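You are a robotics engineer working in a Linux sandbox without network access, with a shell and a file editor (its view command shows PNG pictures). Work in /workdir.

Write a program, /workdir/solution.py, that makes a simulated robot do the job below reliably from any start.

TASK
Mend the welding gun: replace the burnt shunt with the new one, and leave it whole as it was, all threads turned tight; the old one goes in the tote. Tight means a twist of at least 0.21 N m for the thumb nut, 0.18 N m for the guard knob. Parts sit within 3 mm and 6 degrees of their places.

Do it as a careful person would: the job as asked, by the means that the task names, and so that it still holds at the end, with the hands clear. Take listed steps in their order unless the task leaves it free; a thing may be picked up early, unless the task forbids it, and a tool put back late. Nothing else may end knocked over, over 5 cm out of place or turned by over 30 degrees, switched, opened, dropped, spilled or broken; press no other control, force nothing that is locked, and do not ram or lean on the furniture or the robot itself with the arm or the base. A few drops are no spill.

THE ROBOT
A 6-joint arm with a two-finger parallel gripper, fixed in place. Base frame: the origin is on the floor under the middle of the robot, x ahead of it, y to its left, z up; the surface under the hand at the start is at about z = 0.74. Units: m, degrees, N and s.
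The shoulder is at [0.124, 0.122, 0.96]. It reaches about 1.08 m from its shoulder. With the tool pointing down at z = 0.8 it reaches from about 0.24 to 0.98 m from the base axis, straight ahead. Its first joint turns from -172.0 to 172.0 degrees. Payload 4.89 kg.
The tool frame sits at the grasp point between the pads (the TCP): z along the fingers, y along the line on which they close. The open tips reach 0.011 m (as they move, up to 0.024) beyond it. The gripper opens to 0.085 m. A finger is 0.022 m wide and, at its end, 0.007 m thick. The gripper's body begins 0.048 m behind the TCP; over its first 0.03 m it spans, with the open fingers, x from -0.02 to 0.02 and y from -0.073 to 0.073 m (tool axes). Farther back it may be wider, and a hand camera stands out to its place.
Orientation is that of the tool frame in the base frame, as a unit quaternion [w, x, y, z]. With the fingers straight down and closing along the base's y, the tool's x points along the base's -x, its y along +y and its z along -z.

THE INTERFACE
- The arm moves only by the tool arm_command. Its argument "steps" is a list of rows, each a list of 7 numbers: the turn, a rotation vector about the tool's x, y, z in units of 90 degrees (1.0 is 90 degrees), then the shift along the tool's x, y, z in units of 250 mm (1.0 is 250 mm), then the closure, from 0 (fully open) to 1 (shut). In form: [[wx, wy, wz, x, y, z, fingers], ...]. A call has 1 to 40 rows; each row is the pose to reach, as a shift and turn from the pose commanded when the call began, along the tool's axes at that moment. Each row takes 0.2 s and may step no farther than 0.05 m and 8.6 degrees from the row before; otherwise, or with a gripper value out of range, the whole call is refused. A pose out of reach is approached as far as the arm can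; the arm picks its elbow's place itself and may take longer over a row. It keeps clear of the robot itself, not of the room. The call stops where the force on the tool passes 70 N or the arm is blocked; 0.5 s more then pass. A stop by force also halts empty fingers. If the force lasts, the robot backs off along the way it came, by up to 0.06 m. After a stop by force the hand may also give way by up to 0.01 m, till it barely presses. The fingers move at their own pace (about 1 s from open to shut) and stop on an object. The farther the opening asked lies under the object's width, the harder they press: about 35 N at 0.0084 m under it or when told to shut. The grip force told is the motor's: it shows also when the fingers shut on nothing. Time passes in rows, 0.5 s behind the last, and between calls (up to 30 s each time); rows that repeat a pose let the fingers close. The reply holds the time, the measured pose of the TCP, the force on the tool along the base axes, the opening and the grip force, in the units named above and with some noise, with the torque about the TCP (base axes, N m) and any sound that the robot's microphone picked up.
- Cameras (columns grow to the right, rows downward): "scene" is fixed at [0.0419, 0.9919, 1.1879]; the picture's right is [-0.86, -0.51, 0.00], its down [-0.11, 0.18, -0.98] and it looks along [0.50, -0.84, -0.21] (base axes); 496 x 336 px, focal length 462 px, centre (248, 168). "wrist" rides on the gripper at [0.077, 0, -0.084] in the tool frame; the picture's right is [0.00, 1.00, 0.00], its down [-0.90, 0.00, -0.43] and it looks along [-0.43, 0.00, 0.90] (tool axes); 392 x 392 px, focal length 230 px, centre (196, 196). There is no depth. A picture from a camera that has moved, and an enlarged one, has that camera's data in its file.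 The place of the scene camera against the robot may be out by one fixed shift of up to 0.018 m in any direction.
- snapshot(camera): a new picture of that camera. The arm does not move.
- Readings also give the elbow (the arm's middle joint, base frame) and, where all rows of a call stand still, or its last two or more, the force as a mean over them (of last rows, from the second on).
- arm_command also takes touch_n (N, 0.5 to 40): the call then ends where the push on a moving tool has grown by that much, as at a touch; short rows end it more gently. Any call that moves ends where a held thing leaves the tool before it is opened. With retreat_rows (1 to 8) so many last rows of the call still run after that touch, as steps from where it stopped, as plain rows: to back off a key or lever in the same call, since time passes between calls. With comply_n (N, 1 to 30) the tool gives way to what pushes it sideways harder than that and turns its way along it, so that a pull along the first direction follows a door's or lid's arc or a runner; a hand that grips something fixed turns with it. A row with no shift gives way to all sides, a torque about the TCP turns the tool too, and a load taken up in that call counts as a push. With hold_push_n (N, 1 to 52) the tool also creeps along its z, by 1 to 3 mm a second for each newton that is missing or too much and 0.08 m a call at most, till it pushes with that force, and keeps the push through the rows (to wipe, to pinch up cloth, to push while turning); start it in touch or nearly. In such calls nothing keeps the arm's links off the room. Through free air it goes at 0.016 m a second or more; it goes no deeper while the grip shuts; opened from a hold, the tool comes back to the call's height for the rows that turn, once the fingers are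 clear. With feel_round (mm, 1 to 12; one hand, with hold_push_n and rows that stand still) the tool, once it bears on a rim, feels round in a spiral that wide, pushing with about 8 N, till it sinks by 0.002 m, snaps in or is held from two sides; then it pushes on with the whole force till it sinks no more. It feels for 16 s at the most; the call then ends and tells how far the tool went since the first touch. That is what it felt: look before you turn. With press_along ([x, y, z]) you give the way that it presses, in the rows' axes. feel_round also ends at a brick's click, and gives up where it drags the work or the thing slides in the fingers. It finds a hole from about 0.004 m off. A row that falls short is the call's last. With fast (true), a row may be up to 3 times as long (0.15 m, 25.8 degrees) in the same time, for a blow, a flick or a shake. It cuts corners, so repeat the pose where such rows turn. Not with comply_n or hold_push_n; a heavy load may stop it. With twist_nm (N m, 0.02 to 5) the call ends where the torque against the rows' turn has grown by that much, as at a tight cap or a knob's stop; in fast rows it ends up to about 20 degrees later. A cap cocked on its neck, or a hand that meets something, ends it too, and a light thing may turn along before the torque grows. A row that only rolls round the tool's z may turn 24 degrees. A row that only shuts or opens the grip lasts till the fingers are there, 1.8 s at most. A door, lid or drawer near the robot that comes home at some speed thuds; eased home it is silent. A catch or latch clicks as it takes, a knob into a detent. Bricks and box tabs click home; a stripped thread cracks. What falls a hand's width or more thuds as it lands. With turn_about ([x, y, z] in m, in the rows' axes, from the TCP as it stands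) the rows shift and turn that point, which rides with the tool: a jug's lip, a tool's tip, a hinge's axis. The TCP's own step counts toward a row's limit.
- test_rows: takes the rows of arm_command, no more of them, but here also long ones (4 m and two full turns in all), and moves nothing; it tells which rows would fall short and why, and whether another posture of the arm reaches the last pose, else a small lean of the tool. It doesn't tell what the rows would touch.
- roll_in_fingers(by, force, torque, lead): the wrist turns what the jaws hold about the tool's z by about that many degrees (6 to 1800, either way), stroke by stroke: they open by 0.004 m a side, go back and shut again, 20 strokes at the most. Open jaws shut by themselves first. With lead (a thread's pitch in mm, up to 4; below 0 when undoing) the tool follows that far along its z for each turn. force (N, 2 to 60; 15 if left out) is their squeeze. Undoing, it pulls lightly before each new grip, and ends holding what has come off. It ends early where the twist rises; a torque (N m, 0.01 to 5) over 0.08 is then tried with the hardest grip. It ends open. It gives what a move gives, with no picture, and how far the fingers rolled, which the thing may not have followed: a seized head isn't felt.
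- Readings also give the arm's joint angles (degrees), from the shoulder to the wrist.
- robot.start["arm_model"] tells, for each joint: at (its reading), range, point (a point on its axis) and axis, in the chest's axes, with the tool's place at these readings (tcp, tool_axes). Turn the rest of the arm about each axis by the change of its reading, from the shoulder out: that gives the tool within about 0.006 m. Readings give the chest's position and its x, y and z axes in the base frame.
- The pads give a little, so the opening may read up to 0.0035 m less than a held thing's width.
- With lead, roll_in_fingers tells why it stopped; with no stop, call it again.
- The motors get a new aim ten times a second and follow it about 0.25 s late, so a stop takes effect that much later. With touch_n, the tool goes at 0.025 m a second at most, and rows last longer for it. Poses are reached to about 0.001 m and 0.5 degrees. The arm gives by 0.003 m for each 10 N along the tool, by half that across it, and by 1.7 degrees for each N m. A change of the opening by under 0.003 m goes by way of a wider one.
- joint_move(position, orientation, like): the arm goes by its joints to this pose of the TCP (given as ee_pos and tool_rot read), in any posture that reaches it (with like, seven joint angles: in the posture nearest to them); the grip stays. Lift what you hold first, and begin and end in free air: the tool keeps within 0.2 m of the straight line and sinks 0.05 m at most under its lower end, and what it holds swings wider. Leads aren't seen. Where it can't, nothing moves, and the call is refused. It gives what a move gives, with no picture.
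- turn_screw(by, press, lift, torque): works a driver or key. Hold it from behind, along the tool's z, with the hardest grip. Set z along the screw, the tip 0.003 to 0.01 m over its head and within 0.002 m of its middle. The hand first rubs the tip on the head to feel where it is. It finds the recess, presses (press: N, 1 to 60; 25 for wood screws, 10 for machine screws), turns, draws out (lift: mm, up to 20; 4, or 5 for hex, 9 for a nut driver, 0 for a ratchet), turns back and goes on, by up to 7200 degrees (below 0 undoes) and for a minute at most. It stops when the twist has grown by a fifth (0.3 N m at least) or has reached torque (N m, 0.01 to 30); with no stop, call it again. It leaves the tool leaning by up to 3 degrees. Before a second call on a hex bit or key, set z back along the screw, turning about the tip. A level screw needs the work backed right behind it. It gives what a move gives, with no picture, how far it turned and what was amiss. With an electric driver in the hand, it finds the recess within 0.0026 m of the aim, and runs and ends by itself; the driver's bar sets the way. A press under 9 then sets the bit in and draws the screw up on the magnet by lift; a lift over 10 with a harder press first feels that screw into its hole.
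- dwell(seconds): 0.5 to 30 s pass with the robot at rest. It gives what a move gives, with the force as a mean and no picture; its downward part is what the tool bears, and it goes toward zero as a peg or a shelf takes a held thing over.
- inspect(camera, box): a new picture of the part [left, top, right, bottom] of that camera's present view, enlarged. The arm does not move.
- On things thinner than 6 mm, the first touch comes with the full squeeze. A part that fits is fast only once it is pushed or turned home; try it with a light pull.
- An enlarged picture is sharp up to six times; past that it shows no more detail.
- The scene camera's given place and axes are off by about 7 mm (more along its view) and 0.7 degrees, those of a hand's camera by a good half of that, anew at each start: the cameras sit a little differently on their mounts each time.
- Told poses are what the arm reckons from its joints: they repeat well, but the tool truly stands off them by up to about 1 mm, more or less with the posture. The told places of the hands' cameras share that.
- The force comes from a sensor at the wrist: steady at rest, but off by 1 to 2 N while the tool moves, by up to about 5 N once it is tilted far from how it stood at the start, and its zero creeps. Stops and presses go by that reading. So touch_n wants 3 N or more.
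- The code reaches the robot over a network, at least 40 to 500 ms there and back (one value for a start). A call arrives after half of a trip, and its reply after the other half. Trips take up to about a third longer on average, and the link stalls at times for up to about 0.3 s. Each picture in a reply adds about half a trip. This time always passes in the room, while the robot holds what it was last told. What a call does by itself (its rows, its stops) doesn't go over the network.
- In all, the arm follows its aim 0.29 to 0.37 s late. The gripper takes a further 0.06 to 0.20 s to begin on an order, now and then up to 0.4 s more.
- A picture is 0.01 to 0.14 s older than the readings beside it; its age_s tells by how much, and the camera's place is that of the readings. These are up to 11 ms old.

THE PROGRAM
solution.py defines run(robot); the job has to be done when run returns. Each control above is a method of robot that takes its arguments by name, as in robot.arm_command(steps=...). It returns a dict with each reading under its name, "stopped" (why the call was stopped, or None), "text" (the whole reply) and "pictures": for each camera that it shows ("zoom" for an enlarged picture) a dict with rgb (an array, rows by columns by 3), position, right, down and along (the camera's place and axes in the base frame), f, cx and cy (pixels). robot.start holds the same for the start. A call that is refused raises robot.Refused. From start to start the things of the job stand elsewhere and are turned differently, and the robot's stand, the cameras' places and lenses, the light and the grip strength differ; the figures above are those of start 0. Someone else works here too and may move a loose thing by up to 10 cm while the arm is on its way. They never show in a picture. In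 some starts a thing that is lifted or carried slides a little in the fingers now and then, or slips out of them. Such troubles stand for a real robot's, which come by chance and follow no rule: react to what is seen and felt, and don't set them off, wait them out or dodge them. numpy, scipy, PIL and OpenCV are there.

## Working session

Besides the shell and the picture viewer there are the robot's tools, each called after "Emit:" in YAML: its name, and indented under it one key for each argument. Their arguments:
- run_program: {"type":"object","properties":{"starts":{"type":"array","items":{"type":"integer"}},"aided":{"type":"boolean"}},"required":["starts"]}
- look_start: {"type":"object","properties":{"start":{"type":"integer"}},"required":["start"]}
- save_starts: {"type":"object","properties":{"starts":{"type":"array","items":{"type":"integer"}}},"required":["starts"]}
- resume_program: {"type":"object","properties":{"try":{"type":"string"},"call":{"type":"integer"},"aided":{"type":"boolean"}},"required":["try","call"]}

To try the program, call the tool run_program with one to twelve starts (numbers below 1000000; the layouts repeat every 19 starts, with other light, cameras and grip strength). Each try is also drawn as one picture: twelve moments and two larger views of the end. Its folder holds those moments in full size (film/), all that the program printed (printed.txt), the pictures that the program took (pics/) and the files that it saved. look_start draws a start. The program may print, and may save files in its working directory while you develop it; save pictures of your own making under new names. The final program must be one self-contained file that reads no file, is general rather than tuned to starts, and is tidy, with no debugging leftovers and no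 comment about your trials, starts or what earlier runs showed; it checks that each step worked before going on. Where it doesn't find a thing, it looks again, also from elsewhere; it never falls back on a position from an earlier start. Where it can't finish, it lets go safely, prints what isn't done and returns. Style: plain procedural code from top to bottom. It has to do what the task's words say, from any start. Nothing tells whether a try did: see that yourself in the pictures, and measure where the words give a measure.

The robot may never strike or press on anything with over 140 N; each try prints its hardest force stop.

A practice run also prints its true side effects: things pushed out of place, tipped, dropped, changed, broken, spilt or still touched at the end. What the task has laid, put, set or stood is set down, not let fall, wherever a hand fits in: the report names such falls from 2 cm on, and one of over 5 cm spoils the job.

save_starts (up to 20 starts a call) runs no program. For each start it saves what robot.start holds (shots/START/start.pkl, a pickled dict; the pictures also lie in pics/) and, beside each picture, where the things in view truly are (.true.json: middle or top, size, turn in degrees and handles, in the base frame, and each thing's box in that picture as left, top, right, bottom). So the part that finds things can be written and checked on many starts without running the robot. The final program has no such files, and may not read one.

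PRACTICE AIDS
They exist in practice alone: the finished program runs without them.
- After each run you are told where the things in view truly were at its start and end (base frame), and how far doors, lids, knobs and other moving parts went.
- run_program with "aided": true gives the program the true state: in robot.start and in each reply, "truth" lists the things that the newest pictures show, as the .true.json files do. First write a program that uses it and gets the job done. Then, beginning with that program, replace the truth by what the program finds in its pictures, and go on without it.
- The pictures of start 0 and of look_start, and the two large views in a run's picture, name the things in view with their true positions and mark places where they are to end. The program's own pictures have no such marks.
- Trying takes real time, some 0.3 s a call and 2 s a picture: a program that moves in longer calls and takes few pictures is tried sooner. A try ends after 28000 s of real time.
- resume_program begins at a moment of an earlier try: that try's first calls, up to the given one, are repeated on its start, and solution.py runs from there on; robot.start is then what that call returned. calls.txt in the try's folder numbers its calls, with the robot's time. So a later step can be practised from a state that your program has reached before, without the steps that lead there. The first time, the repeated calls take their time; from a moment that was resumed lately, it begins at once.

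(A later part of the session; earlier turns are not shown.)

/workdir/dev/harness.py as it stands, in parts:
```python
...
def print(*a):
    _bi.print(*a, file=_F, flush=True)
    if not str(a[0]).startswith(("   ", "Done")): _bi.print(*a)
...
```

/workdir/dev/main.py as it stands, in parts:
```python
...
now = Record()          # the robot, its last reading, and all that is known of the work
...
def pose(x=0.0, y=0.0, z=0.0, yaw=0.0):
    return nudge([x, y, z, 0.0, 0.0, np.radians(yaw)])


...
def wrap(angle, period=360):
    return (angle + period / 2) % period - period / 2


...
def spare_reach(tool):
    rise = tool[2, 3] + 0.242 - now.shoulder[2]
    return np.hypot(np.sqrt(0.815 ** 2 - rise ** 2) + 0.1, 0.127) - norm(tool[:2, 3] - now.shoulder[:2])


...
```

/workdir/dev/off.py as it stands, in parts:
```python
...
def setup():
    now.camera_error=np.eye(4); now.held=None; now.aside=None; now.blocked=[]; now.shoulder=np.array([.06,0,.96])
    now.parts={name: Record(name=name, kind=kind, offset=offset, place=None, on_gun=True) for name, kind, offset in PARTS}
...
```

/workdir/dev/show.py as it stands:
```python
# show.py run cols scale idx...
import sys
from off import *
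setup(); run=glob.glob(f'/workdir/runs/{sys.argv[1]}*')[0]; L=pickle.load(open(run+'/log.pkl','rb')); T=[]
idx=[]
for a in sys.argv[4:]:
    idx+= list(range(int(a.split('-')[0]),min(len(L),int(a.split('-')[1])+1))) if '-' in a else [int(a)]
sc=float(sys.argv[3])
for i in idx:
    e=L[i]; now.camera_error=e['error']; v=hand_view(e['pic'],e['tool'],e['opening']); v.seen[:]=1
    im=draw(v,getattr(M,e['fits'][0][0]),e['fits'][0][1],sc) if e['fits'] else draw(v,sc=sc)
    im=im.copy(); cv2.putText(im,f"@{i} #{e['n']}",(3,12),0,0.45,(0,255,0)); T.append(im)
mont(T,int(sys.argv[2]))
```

```bash
cd /workdir; grep -A22 "Done: take off the rear washer" runs/030_start7/log.txt | sed 's/; the commanded pose.*//; s/free=False //; s/ Tz[-0-9.]*//' | cut -c1-170 | tail -14; cd dev; python show.py 030_start7 3 1.2 24-26; cp /tmp/m.png /tmp/m7.png
```

```text
   #265 t605 arm_4  p[0.5372, 0.538, 0.9275] h134.7 tl0.2 j7 82.9 F[-0.13, 0.69, -4.03] o0.0441 
   #266 t608 arm_15  p[0.8414, 0.3315, 0.9278] h-121.7 tl0.4 j7 -44.3 F[0.26, 0.8, -4.02] o0.0441 
   #267 t610 arm_4  p[0.8683, 0.3898, 0.9273] h-121.7 tl0.3 j7 -41.1 F[-0.77, 1.01, -3.15] o0.0441 
   #268 t615 arm_21 {'touch_n': 8} p[0.8852, 0.3967, 0.8367] h-121.8 tl0.3 j7 -40.9 F[0.11, 1.07, -4.37] o0.0441 
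   @24 tote NONE no candidates
   #270 t617 arm_5  p[0.8631, 0.3856, 0.9501] h-121.8 tl0.3 j7 -41.1 F[-0.52, 0.88, -3.91] o0.0441 
   #271 t618 arm_4  p[0.8306, 0.3421, 0.9496] h-121.8 tl0.3 j7 -43.3 F[0.14, 0.92, -4.63] o0.0441 
   #272 t620 arm_4  p[0.8424, 0.3323, 0.9495] h-134.5 tl0.3 j7 -31.7 F[-0.04, 1.12, -4.31] o0.0441 
   #273 t621 arm_3  p[0.8425, 0.3324, 0.9505] h-134.9 tl0.4 j7 -31.0 F[0.05, 0.91, -4.55] o0.0441 
   @25 tote NONE no candidates
   #275 t624 arm_5  p[0.8409, 0.3314, 1.0601] h-134.9 tl0.4 j7 -31.0 F[-0.85, 0.84, -3.55] o0.0441 
   #276 t625 arm_4  p[0.8256, 0.369, 1.0602] h-135.0 tl0.2 j7 -28.4 F[0.2, 1.06, -4.19] o0.0441 
   #277 t626 arm_3  p[0.8258, 0.3682, 1.0597] h-135.5 tl0.4 j7 -28.0 F[-0.22, 0.8, -4.06] o0.0441 
   @26 tote OK r0.384 score0.47 sup0.85 vis0.48 merit1.82 next0.00 at[0.9298, 0.4167, 0.7399] h-31.3 tl0.0 err([-0.2, -1.3, -0.1], -0.3, None)
```

View /tmp/m7.png

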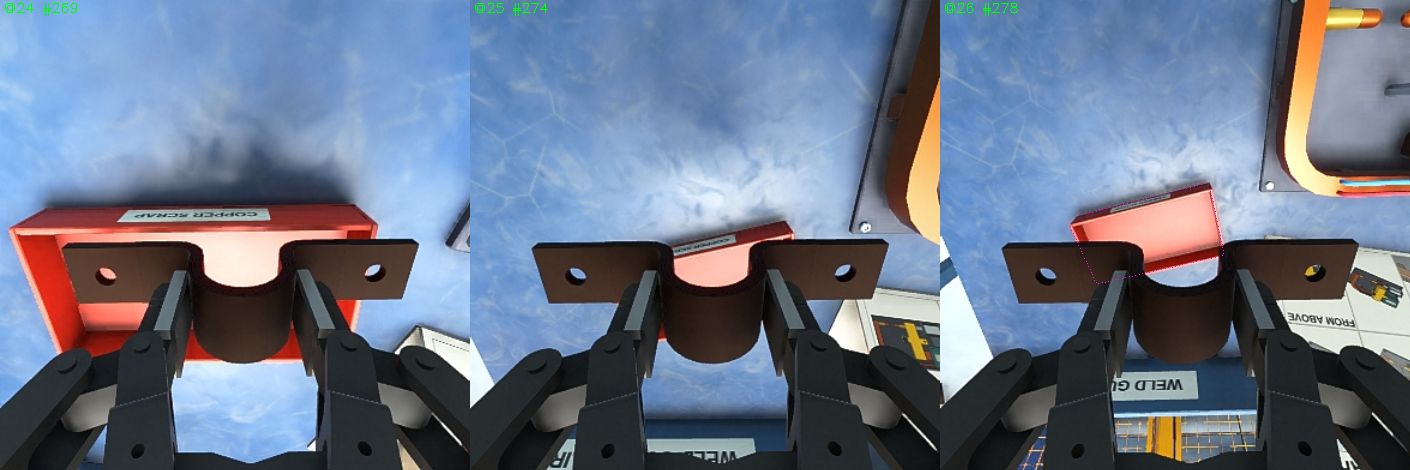

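```bash
cd /workdir/dev; python - <<'E'
from off import *
import json
setup()
for s in range(19):
    st=pickle.load(open(f'/workdir/shots/{s}/start.pkl','rb'))
    now.shoulder=np.add(st["chest position"], st["arm_model"]["point"][0])
    T={}
    for c in ('scene','wrist'):
        j=json.load(open(f'/workdir/shots/{s}/pics/000_{c}.true.json'))
        for t in (j if isinstance(j,list) else j['things']): T[t['name']]=t
    t=T.get('tote',{'top':[0.93,0.418],'yaw':-31}); c=np.array(t.get('centre',t.get('top'))[:2]); o=c-now.shoulder[:2]
    n=T['new shunt']['centre']
    print(s,now.shoulder.round(3),'tote',round(spare_reach(pose(*c,0.84)),3),'angle',round(wrap(t['yaw']-np.degrees(np.arctan2(o[1],o[0])),180)),'shunt',round(spare_reach(pose(*n[:2],0.815)),3))
E
grep -h "tote OK r0.120" ../runs/0{29,30}*/log.txt | cut -c1-130; grep -B3 "Done: take off the rear washer" ../runs/030_start0/log.txt | cut -c1-150; grep -h "rear washer OK r0.012 free=False" ../runs/030_start0/log.txt | cut -c1-200
```

```text
0 [0.06 0.   0.96] tote 0.192 angle -52 shunt 0.199
1 [0.06 0.   0.96] tote 0.18 angle -35 shunt 0.223
2 [0.06 0.   0.96] tote 0.118 angle -76 shunt 0.163
3 [0.06 0.   0.96] tote 0.049 angle -86 shunt 0.285
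4 [0.06 0.   0.96] tote 0.236 angle -74 shunt 0.358
5 [0.06 0.   0.96] tote 0.173 angle -52 shunt 0.382
6 [0.06 0.   0.96] tote 0.111 angle 83 shunt 0.305
7 [0.06 0.   0.96] tote -0.05 angle -57 shunt 0.11
8 [0.06 0.   0.96] tote 0.119 angle 80 shunt 0.072
9 [ 0.06 -0.    0.96] tote 0.097 angle -87 shunt 0.028
10 [0.06 0.   0.96] tote 0.035 angle -86 shunt 0.205
11 [0.06 0.   0.96] tote 0.112 angle -54 shunt 0.289
12 [0.06 0.   0.96] tote 0.131 angle -57 shunt 0.096
13 [0.06 0.   0.96] tote 0.1 angle -50 shunt 0.314
14 [0.06 0.   0.96] tote 0.12 angle -73 shunt 0.169
15 [0.06 0.   0.96] tote 0.129 angle 64 shunt 0.303
16 [0.06 0.   0.96] tote 0.064 angle -36 shunt 0.324
17 [0.06 0.   0.96] tote 0.094 angle -83 shunt 0.473
18 [ 0.06 -0.    0.96] tote 0.004 angle 87 shunt 0.159
   @14 tote OK r0.120 free=False score0.47 sup1.00 vis0.50 merit1.95 next1.60 at[0.2965, 0.7468, 0.7399] h136.9 tl0.0 err([0.5, -2
   @14 tote OK r0.120 free=False score0.48 sup0.93 vis0.50 merit1.90 next0.00 at[0.9489, -0.1905, 0.7399] h74.7 tl0.0 err([-2.1, -
   @14 tote OK r0.120 free=False score0.48 sup0.88 vis0.50 merit1.84 next0.00 at[0.6771, -0.2768, 0.7402] h82.0 tl0.0 err([-1.9, 1
   @24 tote OK r0.120 free=False score0.48 sup0.89 vis0.50 merit1.86 next0.00 at[0.6643, -0.3955, 0.7399] h-84.6 tl0.0 err([-0.7, 
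   @24 tote OK r0.120 free=False score0.48 sup1.00 vis0.50 merit1.96 next1.52 at[0.2965, 0.7469, 0.7399] h136.9 tl0.0 err([0.5, -2
   @26 tote OK r0.120 free=False score0.48 sup0.82 vis0.50 merit1.79 next1.41 at[0.6764, 0.4123, 0.7404] h-18.1 tl0.0 err([1.4, -2
   #255 t604 arm_4  p[0.679, 0.1057, 0.8535] h179.8 tl0.2 j7 -2.4 F[0.32, -0.02, 0.82] Tz0.01 o0.0297 
   #256 t605 arm_1  p[0.679, 0.1057, 0.8535] h179.8 tl0.2 j7 -2.4 F[0.19, -0.04, 0.65] Tz0.01 o0.048 
   #257 t607 arm_4  p[0.678, 0.1062, 0.914] h179.8 tl0.0 j7 -2.4 F[-0.39, -0.38, 0.56] Tz-0.02 o0.048 
Done: take off the rear washer.
   @22 rear washer OK r0.012 free=False score0.87 sup0.96 vis1.00 merit1.84 next0.86 at[0.6751, 0.0006, 0.8159] h179.9 tl0.0 err([0.1, 0.6, -0.1], -0.1, 0)
   @37 rear washer OK r0.012 free=False score0.83 sup0.86 vis1.00 merit1.69 next0.90 at[0.6777, 0.107, 0.8299] h179.9 tl0.0 err([-1.3, 1.0, 1.9], 15.9, 0)
```

```bash
cd /workdir; ls; ls dev; wc -l dev/main.py; sed -n 1,330p dev/main.py
```

```text
dev
pics
runs
shots
solution.py
start0
base.py
build.sh
cal2.py
ed.py
ex1.py
ex10.py
ex11.py
ex2.py
ex3.py
ex4.py
ex5.py
ex6.py
ex7.py
ex8.py
ex9.py
exp1.py
exp2.py
exp3.py
exp4.py
geo.py
harness.py
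lay.py
lm.py
main.py
main_v1.py
meas.py
meas2.py
mont.py
off.py
parktest.py
resume.py
show.py
t1.py
t2.py
t3.py
t4.py
t5.py
t6.py
1132 dev/main.py
"""Mend the welding gun: take it apart, swap the shunt, and put it together again.

Poses are 4 x 4 matrices in the base frame. A part's frame is at the middle of its underside, x along
its length. The gun's frame is on the bench under the guard's middle, x toward the leaflet.
"""
from types import SimpleNamespace as Record

import cv2
import numpy as np
from numpy.linalg import inv, norm
from scipy.ndimage import maximum_filter1d
from scipy.optimize import least_squares
from scipy.spatial.transform import Rotation

BENCH_Z = 0.74          # rough height of the bench; the true one is felt
FULL_OPENING = 0.085
FINGER_REACH = 0.0242   # of the shut fingertips beyond the TCP
CARRY_HEIGHT = 0.15     # above the bench; clears the knob and the guard's posts
FACET = 36              # degrees between the flats of a nut or washer
SWING = 150             # degrees that the wrist rolls to either side on a thread
TRIES = 5

# Obstacles in the gun's frame: x from, x to, y from, y to, top.
FIXTURES = [
    (-0.112, 0.130, -0.198, 0.196, 0.010),      # base plate
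    (0.020, 0.122, 0.060, 0.172, 0.082),        # transformer
    (-0.097, -0.033, 0.060, 0.175, 0.082),      # cylinder
    (-0.033, 0.020, 0.090, 0.145, 0.062),       # bridge between the two
    (-0.073, -0.057, -0.170, 0.060, 0.058),     # electrodes and piston rod
    (-0.078, 0.120, -0.195, -0.170, 0.070),     # curved arm with its hoses
    (0.060, 0.120, -0.170, -0.140, 0.070),
    (0.093, 0.120, -0.140, 0.060, 0.078),
    (-0.087, -0.043, -0.021, 0.021, 0.070),     # terminal blocks
    (0.043, 0.087, -0.021, 0.060, 0.070),
    (-0.082, 0.082, -0.016, 0.016, 0.076),      # shunt
    (-0.022, 0.022, -0.016, 0.016, 0.113),
    (-0.071, -0.059, -0.006, 0.006, 0.098),     # studs
    (0.059, 0.071, -0.006, 0.006, 0.098),
    (-0.008, 0.008, -0.060, -0.044, 0.135),     # the guard's posts
    (-0.008, 0.008, 0.044, 0.060, 0.135),
    (0.160, 0.600, -0.300, 0.300, 0.090),       # room left for the leaflet, which leans back
    (0.200, 0.600, -0.300, 0.300, 0.270),
]
ROBOT_BODY = (-0.23, 0.23, -0.23, 0.23, 0.9)    # likewise, in the base frame
SHELF = (0.068, 0.105, 0.082)                   # the transformer's flat top, next to the rear stud
LANE = (-0.17, 0.0, 0.0)                        # the bench next to the front stud

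now = Record()          # the robot, its last reading, and all that is known of the work


class Setback(Exception):
    """A step did not work out."""


# ---------------------------------------------------------------- geometry

def pose(x=0.0, y=0.0, z=0.0, yaw=0.0):
    return nudge([x, y, z, 0.0, 0.0, np.radians(yaw)])


def nudge(values):
    """The pose for a shift and a rotation vector."""
    result = np.eye(4)
    result[:3, 3] = values[:3]
    result[:3, :3] = Rotation.from_rotvec(values[3:6]).as_matrix()
    return result


def pointing_down(x, y, z, yaw):
    return pose(x, y, z, yaw) @ np.diag([1.0, -1.0, -1.0, 1.0])


def raised(frame, height):
    return pose(z=height) @ frame


def apply(frame, points):
    return np.asarray(points) @ frame[:3, :3].T + frame[:3, 3]


def heading(frame):
    return np.degrees(np.arctan2(frame[1, 0], frame[0, 0]))


def tilt(frame):
    return np.degrees(np.arccos(min(1.0, abs(frame[2, 2]))))


def apart(a, b):
    return norm(a[:2, 3] - b[:2, 3])


def wrap(angle, period=360):
    return (angle + period / 2) % period - period / 2


def lattice(xs, ys, zs):
    return np.stack(np.meshgrid(xs, ys, zs), -1).reshape(-1, 3)


# ---------------------------------------------------------------- the parts

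def circle(x, y, radius, count):
    """Edge points as rows of x, y, outward normal x, y, and the height of the wall below."""
    angles = np.linspace(0, 2 * np.pi, count, endpoint=False)
    cos, sin = np.cos(angles), np.sin(angles)
    return np.column_stack([x + radius * cos, y + radius * sin, cos, sin, 0 * cos])


def sides(start, end, wall, count):
    """Edge points of a straight side (the part lies to its left) and of its three mirror images."""
    along = np.subtract(end, start) / norm(np.subtract(end, start))
    rows = np.array([[*point, along[1], -along[0], wall] for point in np.linspace(start, end, count)])
    return np.vstack([rows * [sx, sy, sx, sy, 1] for sx in (1, -1) for sy in (1, -1)])


def is_warm(rgb):
    return rgb[..., 0] > 1.1 * rgb[..., 2]


def is_yellow(rgb):
    return is_warm(rgb) & (rgb[..., 1] > 0.72 * rgb[..., 0]) & (rgb[..., 1] > 1.15 * rgb[..., 2])


def is_yellow_or_glaring(rgb):
    return is_yellow(rgb) | (rgb[..., :2].min(-1) > 245)


def is_red(rgb):
    return is_warm(rgb) & (rgb[..., 0] > 1.25 * rgb[..., 1])


def is_copper(rgb):
    return is_warm(rgb) & (rgb[..., 0] > 110)


def is_brass(rgb):
    return (rgb[..., 0] > 0.97 * rgb[..., 2]) & (rgb[..., 0] > 110)


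def is_steel(rgb):
    return rgb[..., 2] > 1.03 * rgb[..., 0]


def is_grey(rgb):
    return (np.ptp(rgb, axis=-1) < 0.2 * rgb.max(-1) + 8) & (rgb.max(-1) < 170)


def is_dark(rgb):
    return rgb.max(-1) < 120


def make_kind(size, top, edges, face, colour, grasp=(0, 0, 0), width=0.0, turns=(0,), **more):
    """top: height of the edges; face: points on the coloured face; grasp: the TCP's x, height and yaw;
    width: the opening when gripped; turns: the yaws in which the part serves equally well."""
    is_round = len(turns) > 2
    usual = {"pitch": 0.0, "grain": 100, "shut_to": 0.0, "flats": FULL_OPENING}
    return Record(size=np.array(size), top=top, edges=np.vstack(edges), face=face[:, :2], colour=colour,
                  hold=inv(pointing_down(grasp[0], 0, *grasp[1:])), width=width, turns=turns,
                  is_round=is_round, cells=(0.0004, 0.001) if is_round else (0.002, 0.002), **{**usual, **more})


# pin: how far the stud stands above the seated part's underside; thread: the travel while it is engaged.
ANY_TURN = range(0, 360, 15)
KNOB = make_kind((0.035, 0.035, 0.023), 0.023, [circle(0, 0, 0.012, 72)], circle(0, 0, 0.0095, 32), is_grey,
                 (0, 0.028, 0), 0.033, ANY_TURN, pin=0.0115, pitch=0.001, thread=0.006, torque=0.38, grain=5)
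NUT = make_kind((0.030, 0.030, 0.018), 0.018, [circle(0, 0, 0.0149, 72), circle(0, 0, 0.0041, 36)],
                circle(0, 0, 0.010, 16), is_brass,
                (0, 0.0265, 0), 0.0295, ANY_TURN, pin=0.012, pitch=0.00125, thread=0.0083, torque=0.42, flats=0.0293)
WASHER = make_kind((0.031, 0.031, 0.010), 0.010, [circle(0, 0, 0.0155, 72), circle(0, 0, 0.0045, 36)],
                   circle(0, 0, 0.010, 16), is_steel, (0, 0.025, 0), 0.031, ANY_TURN, pin=0.022,
                   flats=0.0301, shut_to=0.024)
GUARD = make_kind((0.176, 0.132, 0.033), 0.033,
                  [sides((0.088, 0.002), (0.088, 0.026), 0.033, 6), sides((0.084, 0.028), (0.018, 0.028), 0.033, 12),
                   sides((0.014, 0.034), (0.014, 0.064), 0.002, 12), sides((0.012, 0.066), (0.001, 0.066), 0.002, 6)],
                  lattice(np.linspace(-0.08, 0.08, 9), (-0.02, 0, 0.02), 0), is_yellow_or_glaring,
                  (-0.028, 0.028, 0), 0.056, pin=0.014)
SHUNT_SHAPE = ((0.164, 0.032, 0.043), 0.006,
               [sides((0.082, 0.002), (0.082, 0.014), 0.006, 6), sides((0.080, 0.016), (0.038, 0.016), 0.006, 12),
                circle(0.065, 0, 0.0049, 20), circle(-0.065, 0, 0.0049, 20)],
               lattice((-0.076, -0.054, -0.044, 0.044, 0.054, 0.076), (-0.01, 0, 0.01), 0))
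NEW_SHUNT = make_kind(*SHUNT_SHAPE, is_copper, (0, 0.037, 90), 0.043, (0, 180), pin=0.028)
BURNT_SHUNT = make_kind(*SHUNT_SHAPE, is_dark, (0, 0.037, 90), 0.043, (0, 180), pin=0.028)
TOTE = make_kind((0.206, 0.106, 0.035), 0.035,
                 [sides((0.103, 0.004), (0.103, 0.050), 0.035, 10), sides((0.100, 0.053), (0.004, 0.053), 0.035, 18)],
                 lattice(np.linspace(-0.09, 0.09, 9), (-0.04, 0.04), 0), is_red)
TOTE_FLOOR = 0.004

# Name, kind, and seat in the gun's frame.
PARTS = [
    ("knob", KNOB, (0, -0.052, 0.121)),
    ("guard", GUARD, (0, 0, 0.088)),
    ("front nut", NUT, (-0.065, 0, 0.086)),
    ("rear nut", NUT, (0.065, 0, 0.086)),
    ("front washer", WASHER, (-0.065, 0, 0.076)),
    ("rear washer", WASHER, (0.065, 0, 0.076)),
    ("burnt shunt", BURNT_SHUNT, (0, 0, 0.070)),
    ("new shunt", NEW_SHUNT, (0, 0, 0.070)),
    ("tote", TOTE, (0, 0, 0)),
]


def corners(kind):
    return lattice((-0.5, 0.5), (-0.5, 0.5), (0, 1)) * kind.size


# ---------------------------------------------------------------- moving the arm

def note(reading):
    w, x, y, z = reading["tool_rot"]
    now.reading = reading
    now.tool = nudge([*reading["ee_pos"], *Rotation.from_quat([x, y, z, w]).as_rotvec()])
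    return reading


def command(rows, **options):
    """Run rows of turn (degrees) and shift (m); tell whether they were stopped."""
    steps = [[*(np.divide(row[:3], 90)), *(np.divide(row[3:], 0.25)), now.closure] for row in rows]
    stopped = note(now.robot.arm_command(steps=np.array(steps).tolist(), **options))["stopped"]
    if now.held is not None:
        if stopped:
            note(now.robot.arm_command(steps=[[0, 0, 0, 0, 0, 0, now.closure]] * 4))
        if now.reading["opening"] < now.grip - 0.004:
            part, now.held = now.held, None
            part.place, part.lost = pose(*now.tool[:2, 3], now.gun[2, 3], heading(now.tool @ now.hold)), True
            set_opening(open_width(part.kind))
            command([[0, 0, 0, 0, 0, -0.003]] * 3)
            raise Setback(f"the {part.name} slipped out of the fingers")
    return bool(stopped)


def set_opening(width):
    now.closure = float(np.clip(1 - width / FULL_OPENING, 0, 1))
    command([[0] * 6])


def wrist_angle(tool):
    """The last joint's angle with the tool pointing down at this pose."""
    x, y = tool[:2, 3] - now.shoulder[:2]
    first_joint = np.degrees(np.arctan2(y, x) - np.arcsin(0.134 / max(np.hypot(x, y), 0.2)))
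    return wrap(first_joint + 180 - heading(tool))


def spare_reach(tool):
    rise = tool[2, 3] + 0.242 - now.shoulder[2]
    return np.hypot(np.sqrt(0.815 ** 2 - rise ** 2) + 0.1, 0.127) - norm(tool[:2, 3] - now.shoulder[:2])


def within_reach(tool):
    outward = tool[:2, 3] - now.shoulder[:2]
    return pose(*(outward / norm(outward) * min(0.0, spare_reach(tool)))) @ tool


def move(goal, step=0.04, pivot=(0, 0, 0), **options):
    """Take the pivot straight to its place at the goal, rolling the way that the wrist's range allows."""
    for _ in range(5):
        start = now.tool
        roll_by = wrap(heading(goal) - heading(start))
        roll_by += 360 * round((now.reading["joint angles"][6] - roll_by - wrist_angle(goal)) / 360)
        lean = Rotation.from_matrix((pose(yaw=-roll_by) @ goal @ inv(start))[:3, :3]).as_rotvec()
        origin, shift = apply(start, pivot), apply(goal, pivot) - apply(start, pivot)
        count = 1 + int(max(norm(shift) / step, (abs(roll_by) + np.degrees(norm(lean))) / 8))
        limit = 20 if abs(roll_by) > 160 else 38
        rows = []
        for share in np.arange(1, min(count, limit) + 1) / count:
            between = pose(yaw=share * roll_by) @ nudge([0, 0, 0, *(share * lean)]) @ start
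            between[:3, 3] = origin + share * shift - between[:3, :3] @ pivot
            relative = inv(start) @ between
            rows.append([*Rotation.from_matrix(relative[:3, :3]).as_rotvec(degrees=True), *relative[:3, 3]])
        if command(rows + rows[-1:] * 2, **options):
            return True
        if count <= limit:
            break
    return False


def go(goal, **options):
    """A move that should meet nothing."""
    if move(within_reach(goal), **options):
        now.blocked.append(now.tool)
        raise Setback("the hand met something on its way")


def lower(goal):
    """Move gently toward the goal; tell whether something was touched."""
    return move(goal, step=0.002, touch_n=4)


def roll(angle, climb, **options):
    """Roll anticlockwise as seen from above while climbing."""
    count = 1 + int(abs(angle) / 23.5)
    rows = [[0, 0, -angle * share, 0, 0, -climb * share] for share in np.arange(1, count + 1) / count]
    return command(rows + rows[-1:], **options)


def carry_height(goal=None):
    """High enough for the guard's posts; a small part that stays on one side of them need only clear its stud."""
    part = now.held
    if part is None:
        return now.gun[2, 3] + CARRY_HEIGHT + FINGER_REACH
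    if goal is not None and part.kind.is_round:
        sides = [(inv(now.gun) @ end)[0, 3] for end in (now.tool, goal)]
        if min(sides) > 0.06 or max(sides) < -0.06:
            return part.seat[2, 3] + part.kind.pin + 0.007 + now.hold[2, 3]
    return now.gun[2, 3] + CARRY_HEIGHT + max(FINGER_REACH, now.hold[2, 3])


def rise():
    if now.tool[2, 3] < carry_height() - 0.005:
        go(raised(now.tool, carry_height() - now.tool[2, 3]))


def travel(goal):
    """Go up, across on the side away from the leaflet, and gently down to the goal."""
    if apart(now.tool, goal) > 0.01 or abs(wrap(heading(goal) - heading(now.tool))) > 10:
        height = max(carry_height(goal), now.tool[2, 3], goal[2, 3])
        ends = [raised(end, height - end[2, 3]) for end in (now.tool, goal)]
        clear = [pose(*(now.gun[:2, 0] * min(0.0, 0.07 - (inv(now.gun) @ end)[0, 3]))) @ end for end in ends]
        for waypoint in (ends[0], *clear, ends[1]):
            if norm(within_reach(waypoint) - now.tool) > (0.004 if waypoint is ends[0] else 0.02):
                go(waypoint)
    if goal[2, 3] < min(carry_height(), now.tool[2, 3]) - 0.005:
        go(goal, step=0.005, touch_n=8)
    elif norm(within_reach(goal) - now.tool) > 0.003:
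        go(goal)


# ---------------------------------------------------------------- keeping clear

def hand_points(width):
```

```bash
cd /workdir; sed -n 330,720p dev/main.py
```

```text
def hand_points(width):
    """Points on the underside of the fingers, knuckles, body and camera, in the tool's frame."""
    finger = width / 2 + np.array([0.0, 0.01])
    return np.vstack([lattice((-0.011, 0, 0.011), [*finger, *-finger], 0.022),
                      lattice(np.linspace(-0.02, 0.02, 5), np.linspace(-1, 1, 12) * (width / 2 + 0.035), -0.002),
                      lattice(np.linspace(-0.04, 0.04, 8), np.linspace(-0.075, 0.075, 14), -0.04),
                      lattice(np.linspace(0.05, 0.11, 6), np.linspace(-0.03, 0.03, 6), -0.06)])


def clearance(points, ignoring=(), fixtures=FIXTURES):
    """How far the points keep from the fixtures and the loose things; below zero where they intrude."""
    groups = [(now.gun, fixtures), (np.eye(4), [ROBOT_BODY])]
    for part in now.parts.values():
        if part.place is not None and not part.on_gun and part.name not in ignoring:
            x, y, top = part.kind.size
            groups.append((part.place, [(-x / 2, x / 2, -y / 2, y / 2, top)]))
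    least = 1.0
    for frame, boxes in groups:
        x, y, z = apply(inv(frame), points).T
        for x0, x1, y0, y1, top in boxes:
            least = min(least, np.max([x0 - x, x - x1, y0 - y, y - y1, z - top], axis=0).min())
    return least


def open_width(kind):
    return kind.width + 0.017


def hand_pose(part, place, hold):
    """Of the tool poses that have the part at this place, the one with room for the hand."""
    level = place[2, 3] - now.gun[2, 3]
    fixtures = [box for box in FIXTURES if box[4] > level + 0.004 and apart(place, part.seat) > 0.01]

    def merit(tool):
        room = clearance(apply(tool, hand_points(open_width(part.kind))), (part.name, now.aside), fixtures)
        blocked = sum(apart(tool, old) < 0.02 and abs(wrap(heading(tool) - heading(old))) < 25 for old in now.blocked)
        wrist = abs(wrist_angle(tool))
        return (min(room, 0.01) - 0.02 * blocked - (wrist > 165) - 1e-5 * wrist
                - 2e-5 * abs(wrap(heading(tool) - now.work_yaw)))

    return max((place @ pose(yaw=turn) @ inv(hold) for turn in part.kind.turns), key=merit)


def free_spot(part):
    """A place on the bench near the gun, within reach and with room all round; the lane is kept for washers."""
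    outline = lattice(np.linspace(-0.5, 0.5, 9), np.linspace(-0.5, 0.5, 7), 0) * part.kind.size
    hand = apply(inv(part.kind.hold), hand_points(open_width(part.kind)))
    best, best_merit = None, -np.inf
    for x, y, _ in lattice(np.arange(-0.33, 0.3, 0.02), np.arange(-0.52, 0.53, 0.02), 0):
        place = pose(*apply(now.gun, (x, y, 0)), now.work_yaw)
        off_lane = np.hypot(x - LANE[0], y - LANE[1])
        merit = 1.5 * min(0.2, apart(place, now.parts["new shunt"].place)) - np.hypot(x, y)
        merit = -4 * off_lane if part.kind is WASHER else merit - (off_lane < 0.1 + part.kind.size[1] / 2)
        merit -= sum(apart(place, tool) < 0.06 for tool in now.blocked)
        if (merit + 0.32 < best_merit or (x > 0.08 and abs(y) < 0.42)
                or spare_reach(raised(place @ inv(part.kind.hold), 0.05)) < 0.015):
            continue
        room = min(clearance(apply(place, outline), (part.name,)) - 0.012,
                   clearance(apply(place, hand), (part.name,)))
        if room > 0.008 and merit + 8 * min(room, 0.04) > best_merit:
            best, best_merit = place, merit + 8 * min(room, 0.04)
    if best is None:
        raise Setback(f"there is no room on the bench for the {part.name}")
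    return best


# ---------------------------------------------------------------- seeing

def make_view(picture):
    told = np.eye(4)
    told[:3, :3] = Rotation.from_matrix(np.column_stack([picture[k] for k in ("right", "down", "along")])).as_matrix()
    told[:3, 3] = picture["position"]
    image = np.asarray(picture["rgb"], np.float32)
    return Record(told=told, camera=told, image=image, seen=np.ones(image.shape[:2], np.float32),
                  f=picture["f"], centre=np.array([picture["cx"], picture["cy"]]) - 0.5)


def project(view, points, camera=None):
    local = apply(inv(view.camera if camera is None else camera), points)
    return view.centre + view.f * local[..., :2] / np.maximum(local[..., 2:], 1e-3)


def sample(image, pixels):
    x, y = np.moveaxis(np.clip(pixels, -1e4, 1e4).astype(np.float32), -1, 0)
    return cv2.remap(image, x, y, cv2.INTER_LINEAR)


def hide(view, points):
    hull = cv2.convexHull(np.clip(project(view, points), -1e4, 1e4).astype(np.int32))
    cv2.fillConvexPoly(view.seen, hull, 0.0)


def hand_view(picture, tool, opening):
    """A view from the wrist camera, with the hand masked out."""
    view = make_view(picture)
    view.camera = view.told @ now.camera_error
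    half, tip = opening / 2, FINGER_REACH - 2.4 * max(0.0, opening - 0.012) ** 2
    finger = lattice((-0.012, 0.012), (half, half + 0.012), (tip, tip - 0.04))
    knuckle = np.vstack([lattice((-0.012, 0.012), (half + 0.002, half + 0.038), tip - 0.041),
                         lattice(0.012, (0.4 * half, 0.09), -0.06)])
    palm = lattice((-0.02, 0.02), (0, 0.02), (-0.048, -0.08))
    for points in (finger, knuckle, palm):
        for side in (1, -1):
            hide(view, apply(tool, points * [1, side, 1]))
    return view


def look(at=None, radius=0.0):
    """A new wrist view, enlarged round the point `at` if one is given."""
    if at is None:
        picture = now.robot.snapshot(camera="wrist")["pictures"]["wrist"]
    else:
        camera = now.tool @ now.mount @ now.camera_error
        size = now.lens.image.shape[0]
        half = min(size / 2, now.lens.f * radius / apply(inv(camera), at)[2])
        middle = np.clip(project(now.lens, at, camera), half, size - half)
        box = [int(value) for value in (*(middle - half), *(middle + half))]
        picture = now.robot.inspect(camera="wrist", box=box)["pictures"]["zoom"]
    now.tool = make_view(picture).told @ inv(now.mount)
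    return hand_view(picture, now.tool, now.reading["opening"])


def trace(view, kind, place, reach):
    """Search across the outline, up to reach pixels, for the picture's edges.

    Gives the model points that met one, the pixels and normals there, and how many points are in view.
    """
    xy, outward, wall = kind.edges[:, :2], kind.edges[:, 2:4], kind.edges[:, 4]
    facing = ((apply(inv(place), view.camera[:3, 3])[:2] - xy) * outward).sum(1) > 0
    points = np.column_stack([xy, kind.top - wall * facing])
    pixels = project(view, apply(place, points))
    along = project(view, apply(place, points + 1e-4 * np.column_stack([-outward[:, 1], outward[:, 0], 0 * wall])))
    normals = (along - pixels)[:, ::-1] * [1, -1] / np.maximum(norm(along - pixels, axis=1, keepdims=True), 1e-9)
    offsets = np.arange(-reach - 1, reach + 1.01, 0.25)
    lines = pixels[:, None] + offsets[:, None] * normals[:, None]
    profile = sample(cv2.GaussianBlur(view.image, (0, 0), 0.7), lines)
    slope, offsets = norm(profile[:, 4:] - profile[:, :-4], axis=2), offsets[2:-2]
    crests = slope * (slope >= maximum_filter1d(slope, 9, axis=1))
    crests[:, [0, -1]] = 0.0
    peak = np.argmax(crests / (crests + 20) * np.exp(-(offsets / reach) ** 2), axis=1)
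    strength = crests[np.arange(len(peak)), peak]
    weights = np.clip(slope - 0.6 * strength[:, None], 0, None) * (abs(offsets - offsets[peak, None]) < 1.8)
    found = pixels + normals * ((weights @ offsets) / (weights.sum(1) + 1e-9))[:, None]
    visible = sample(view.seen, lines[:, len(offsets) // 2 - 4:len(offsets) // 2 + 9]).min(1) > 0.99
    good = visible & (strength > 4)
    return points[good], found[good], normals[good], visible.sum()


def misfit(view, place, traced, camera=None):
    points, found, normals, _ = traced
    return ((project(view, apply(place, points), camera) - found) * normals).sum(1)


def pixels_per_metre(view, place):
    return view.f / max(apply(inv(view.camera), place[:3, 3])[2], 0.03)


def refine(view, kind, place, free):
    """Fit the outline to the picture; also give the shares of it that lie on edges and that are in view.

    A part lying level may shift and yaw; a free one may also rise and tilt.
    """
    spread = np.array([0.01, 0.01, 0.01, 0.1, 0.1, 0.1])
    loose = np.array([True, True, free, free, free, not kind.is_round])
    scale = pixels_per_metre(view, place)
    tolerance = max(0.8, 0.0004 * scale)
    face = raised(np.eye(4), kind.top)

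    def moved(values):
        change = np.zeros(6)
        change[loose] = values * spread[loose]
        return place @ face @ nudge(change) @ inv(face)

    values = np.zeros(loose.sum())
    for reach in np.linspace(max(3.0, 2.0 * kind.cells[1] * scale), 2 * tolerance, 4):
        traced = trace(view, kind, moved(values), reach)
        if len(traced[0]) < 0.25 * len(kind.edges):
            return place, 0.0, 0.0
        values = least_squares(lambda v: np.append(misfit(view, moved(v), traced), v), values,
                               loss="cauchy", f_scale=reach / 4).x
    on_edges = np.sum(abs(misfit(view, moved(values), traced)) < tolerance)
    return moved(values), on_edges / traced[3], traced[3] / len(kind.edges)


def candidates(view, kind, near, radius, swing):
    """The likeliest level places within radius and swing (degrees) of `near`, by outline and colour."""
    cell = float(np.clip(1.5 / pixels_per_metre(view, near), *kind.cells))
    margin = int(norm(kind.size[:2]) / 2 / cell) + 2
    span = int(radius / cell)
    axis = np.arange(-span - margin, span + margin + 1) * cell
    level = pose(*near[:3, 3], heading(near))
    pixels = project(view, apply(level, lattice(axis, axis, kind.top))).reshape(len(axis), len(axis), 2)
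    blur = max(0.5, 0.5 * cell * pixels_per_metre(view, near))
    flat = sample(cv2.GaussianBlur(view.image, (0, 0), blur), pixels)
    seen = cv2.erode(sample(view.seen, pixels), np.ones((5, 5))) > 0.99
    slope = (cv2.Sobel(flat, -1, 1, 0) + 1j * cv2.Sobel(flat, -1, 0, 1)) / 8
    doubled = (slope ** 2).sum(-1)      # the doubled angle makes light-to-dark and dark-to-light alike
    smooth = 1 / (1 + abs(doubled) / kind.grain ** 2)
    doubled /= abs(doubled) + (1 + 0.025 * flat.mean(-1)) ** 2
    features = np.dstack([doubled.real, doubled.imag, kind.colour(flat) * smooth]).astype(np.float32)
    features[~seen] = 0.0

    yaws = [0] if kind.is_round else np.arange(-swing, swing + 1, 2.5)
    best = np.full((2 * span + 1, 2 * span + 1), -1.0)
    best_yaw = np.zeros_like(best)
    for yaw in yaws:
        turn = np.exp(1j * np.radians(yaw))
        normal = (kind.edges[:, 2:4] @ [1, 1j] * turn) ** 2
        template = np.zeros((2 * margin + 1, 2 * margin + 1, 3), np.float32)
        for channel, (points, weight) in enumerate([(kind.edges, 0.7 * normal.real), (kind.edges, 0.7 * normal.imag),
                                                    (kind.face, 0.3)]):
            spots = points[:, :2] @ [1, 1j] * turn / cell + margin * (1 + 1j)
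            np.add.at(template, (np.rint(spots.imag).astype(int), np.rint(spots.real).astype(int), channel),
                      weight / len(points))
        score = cv2.matchTemplate(features, template, cv2.TM_CCORR)
        best_yaw[score > best] = yaw
        best = np.maximum(best, score)

    places = []
    for _ in range(4):
        _, score, _, (column, row) = cv2.minMaxLoc(best)
        if score > 0.4:
            places.append((score, level @ pose((column - span) * cell, (row - span) * cell, 0,
                                               best_yaw[row, column])))
        cv2.circle(best, (column, row), 5 if kind.is_round else 10, -1.0, -1)
    return places


def find(view, part, near, radius, swing=90, lifts=(0.0,)):
    """The part's place in this view, or None. With several lifts to try, its height and tilt are measured too."""
    kind = part.kind
    others = [other.place for other in now.parts.values()
              if other.kind.is_round and not other.on_gun and other is not part and other is not now.held]
    found = [candidate for lift in lifts for candidate in candidates(view, kind, raised(near, lift), radius, swing)]
    best, best_merit = None, np.interp(radius, (0.012, 0.2), (1.2, 1.5))
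    for score, guess in sorted(found, key=lambda candidate: -candidate[0])[:6]:
        if kind.is_round and not part.on_gun and any(norm((guess - other)[:3, 3]) < 0.015 for other in others):
            continue
        place, support, in_view = refine(view, kind, guess, len(lifts) > 1)
        if in_view > (0.55 if kind.is_round else 0.4) and min(1.0, score / in_view) + support > best_merit:
            best, best_merit = place, min(1.0, score / in_view) + support
    return best


def look_closely(part, near, radius, lifts=(0.0,)):
    """Find a part that is expected within radius of a place close under the hand."""
    if part.kind.is_round:
        view = look(apply(near, (0, 0, part.kind.top)), radius + 0.022)
    else:
        view = look()
    if now.held is not None and now.held is not part:
        hide(view, apply(now.tool @ now.hold, corners(now.held.kind)))
    return find(view, part, near, radius, 20, lifts)


def seek(part):
    """Look for a thing on the bench: from above where it was last seen, then from higher up and round about."""
    last = apply(inv(now.gun), part.place[:3, 3])
    near = pose(*part.place[:2, 3], now.gun[2, 3], heading(part.place))
    for dx, dy, height in [(0, 0, 0.21), (0, 0, 0.32), (-0.12, 0.15, 0.3), (-0.12, -0.15, 0.3),
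                           (0.1, -0.2, 0.32), (0.1, 0.2, 0.32), (-0.2, 0, 0.3)]:
        x = last[0] + dx if height > 0.31 else min(last[0] + dx, 0.07)
        travel(pointing_down(*apply(now.gun, (x, last[1] + dy, height)), now.work_yaw))
        view = look()
        if now.held is not None:
            hide(view, apply(now.tool @ now.hold, corners(now.held.kind)))
        place = find(view, part, near, 1.2 * height)
        if place is not None:
            part.place = place
            return True
    return False


def overview():
    """Two views from high above the gun and the bench in front of it."""
    views = []
    for y in (-0.1, 0.1):
        travel(pointing_down(*apply(now.gun, (-0.1, y, 0.35)), now.work_yaw))
        views.append(look())
    return views


def changes(before, after):
    """The points, likeliest first, where something small has come or gone between two overviews."""
    xs, ys, zs = np.arange(-0.35, 0.2, 0.002), np.arange(-0.35, 0.35, 0.002), np.arange(0.005, 0.1, 0.005)
    grid = apply(now.gun, lattice(xs, ys, zs)).reshape(len(ys), len(xs), len(zs), 3)
    score = np.zeros(grid.shape[:3], np.float32)
    for old, new in zip(before, after):
        for k in range(len(zs)):
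            was, present = (sample(view.image, project(view, grid[:, :, k])) for view in (old, new))
            seen = np.prod([sample(view.seen, project(view, grid[:, :, k])) for view in (old, new)], axis=0) > 0.99
            present *= np.median(was[seen] / (present[seen] + 1))
            low, high = cv2.erode(was, np.ones((3, 3))), cv2.dilate(was, np.ones((3, 3)))
            difference = np.maximum(present - high, low - present).max(-1)
            score[:, :, k] += np.sqrt(cv2.GaussianBlur(np.clip(difference / 25 - 0.2, 0, 1) * seen, (0, 0), 4))
    points = []
    while score.max() > 0.5 and len(points) < 3:
        points.append(grid[np.unravel_index(np.argmax(score), score.shape)])
        score[norm(grid[..., :2] - points[-1][:2], axis=-1) < 0.03] = 0.0
    return points


def lies_flat(part, point):
    """Look straight down on a point; where the small part lies flat there, note its place."""
    near = pose(*point, now.work_yaw) @ pose(z=-part.kind.top / 2)
    travel(pointing_down(*apply(near, (-0.05, 0, 0))[:2], now.gun[2, 3] + 0.2, now.work_yaw))
    place = look_closely(part, near, 0.025, (-0.012, -0.006, 0.0, 0.006, 0.012))
    if place is None or tilt(place) > 10:
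        return False
    levels = now.gun[2, 3] + np.array([0.0] + [box[4] for box in FIXTURES])
    level = levels[np.argmin(abs(levels - place[2, 3]))]
    part.place = pose(*place[:2, 3], level if abs(level - place[2, 3]) < 0.004 else place[2, 3], now.work_yaw)
    return True


# ---------------------------------------------------------------- finding the gun

def gun_from_scene():
    """Where the fixed camera sees the most yellow at the guard's height, within the arm's reach."""
    view = make_view(now.robot.snapshot(camera="scene")["pictures"]["scene"])
    axis = np.arange(-0.9, 0.9, 0.005)
    grid = lattice(axis, axis, BENCH_Z + 0.11).reshape(len(axis), len(axis), 3)
    rgb = sample(view.image, project(view, grid))
    yellow = is_yellow(rgb) * (rgb[..., 1] - rgb[..., 2])
    yellow = cv2.GaussianBlur(yellow * (abs(norm(grid[..., :2], axis=2) - 0.65) < 0.25), (0, 0), 8)
    return grid[np.unravel_index(np.argmax(yellow), yellow.shape)][:2]


def find_gun():
    """Find the guard with the wrist camera; the teal transformer tells which way round the gun stands."""
    guard = now.parts["guard"]
    x, y = gun_from_scene()
    ahead = np.degrees(np.arctan2(*now.robot.start["ee_pos"][1::-1]))
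    stations = [(np.hypot(x, y) - 0.03, np.degrees(np.arctan2(y, x)))]
    stations += [(0.6, ahead + side) for side in (0, 30, -30, 60, -60)]
    for distance, bearing in stations:
        go(pose(yaw=bearing) @ pointing_down(distance, 0, BENCH_Z + 0.36, 180))
        view = look()
        place = find(view, guard, pose(*now.tool[:2, 3], BENCH_Z + guard.offset[2]), 0.3, lifts=(-0.004, 0.004))
        if place is not None:
            place = pose(*place[:2, 3], BENCH_Z + guard.offset[2], heading(place))

            def teal(gun):
                top = lattice(np.linspace(0.03, 0.11, 9), np.linspace(0.07, 0.16, 9), 0.082)
                return np.mean(sample(view.image, project(view, apply(gun, top))[None]) @ [-1, 2, -1])

            set_gun(max((place @ pose(z=-guard.offset[2], yaw=turn) for turn in (0, 180)), key=teal))
            return
    raise Setback("the gun is nowhere to be seen")


def set_gun(gun):
    now.gun = gun
    now.work_yaw = min((heading(gun), heading(gun) + 180), key=lambda yaw: abs(wrist_angle(pose(*gun[:3, 3], yaw))))
    for part in now.parts.values():
        part.seat = pose(*apply(gun, part.offset), now.work_yaw)
        if part.on_gun:
            part.place = part.seat


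def feel_height():
    """Touch the guard's top to learn the true height of the work."""
    set_opening(0.008)
    top = now.parts["guard"].offset[2] + GUARD.top
    touch = pointing_down(*apply(now.gun, (-0.045, 0, top + FINGER_REACH)), now.work_yaw)
    travel(raised(touch, 0.035))
    if not lower(raised(touch, -0.03)):
        raise Setback("the guard was not felt")
    set_gun(raised(now.gun, now.tool[2, 3] - touch[2, 3]))
    rise()
    set_opening(FULL_OPENING)


def calibrate():
    """Fit the wrist camera's error and the gun's place to the guard's outline in views from all round."""
    guard = now.parts["guard"]
    views, mounts = [], []
    for station in [(0, 0, 0.23, -90), (0, 0, 0.23, 90), (0, 0, 0.23, 0), (0, 0, 0.185, 0),
                    (0.1, 0.25, 0.38, 0), (0.1, -0.25, 0.38, 0)]:
        travel(pose(*now.gun[:3, 3], now.work_yaw) @ pointing_down(*station))
        tool = now.tool
        views.append(look())
        mounts.append(inv(tool) @ views[-1].told)
    now.mount[:3, 3] = np.mean(mounts, axis=0)[:3, 3]
    now.mount[:3, :3] = Rotation.from_matrix(np.array(mounts)[:, :3, :3]).mean().as_matrix()

    def unpack(values):
        return now.camera_error @ nudge(values[:6] / 1000), pose(values[6] / 1000, values[7] / 1000, 0, values[8] / 10)

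    def misfits(values):
        error, change = unpack(values)
```

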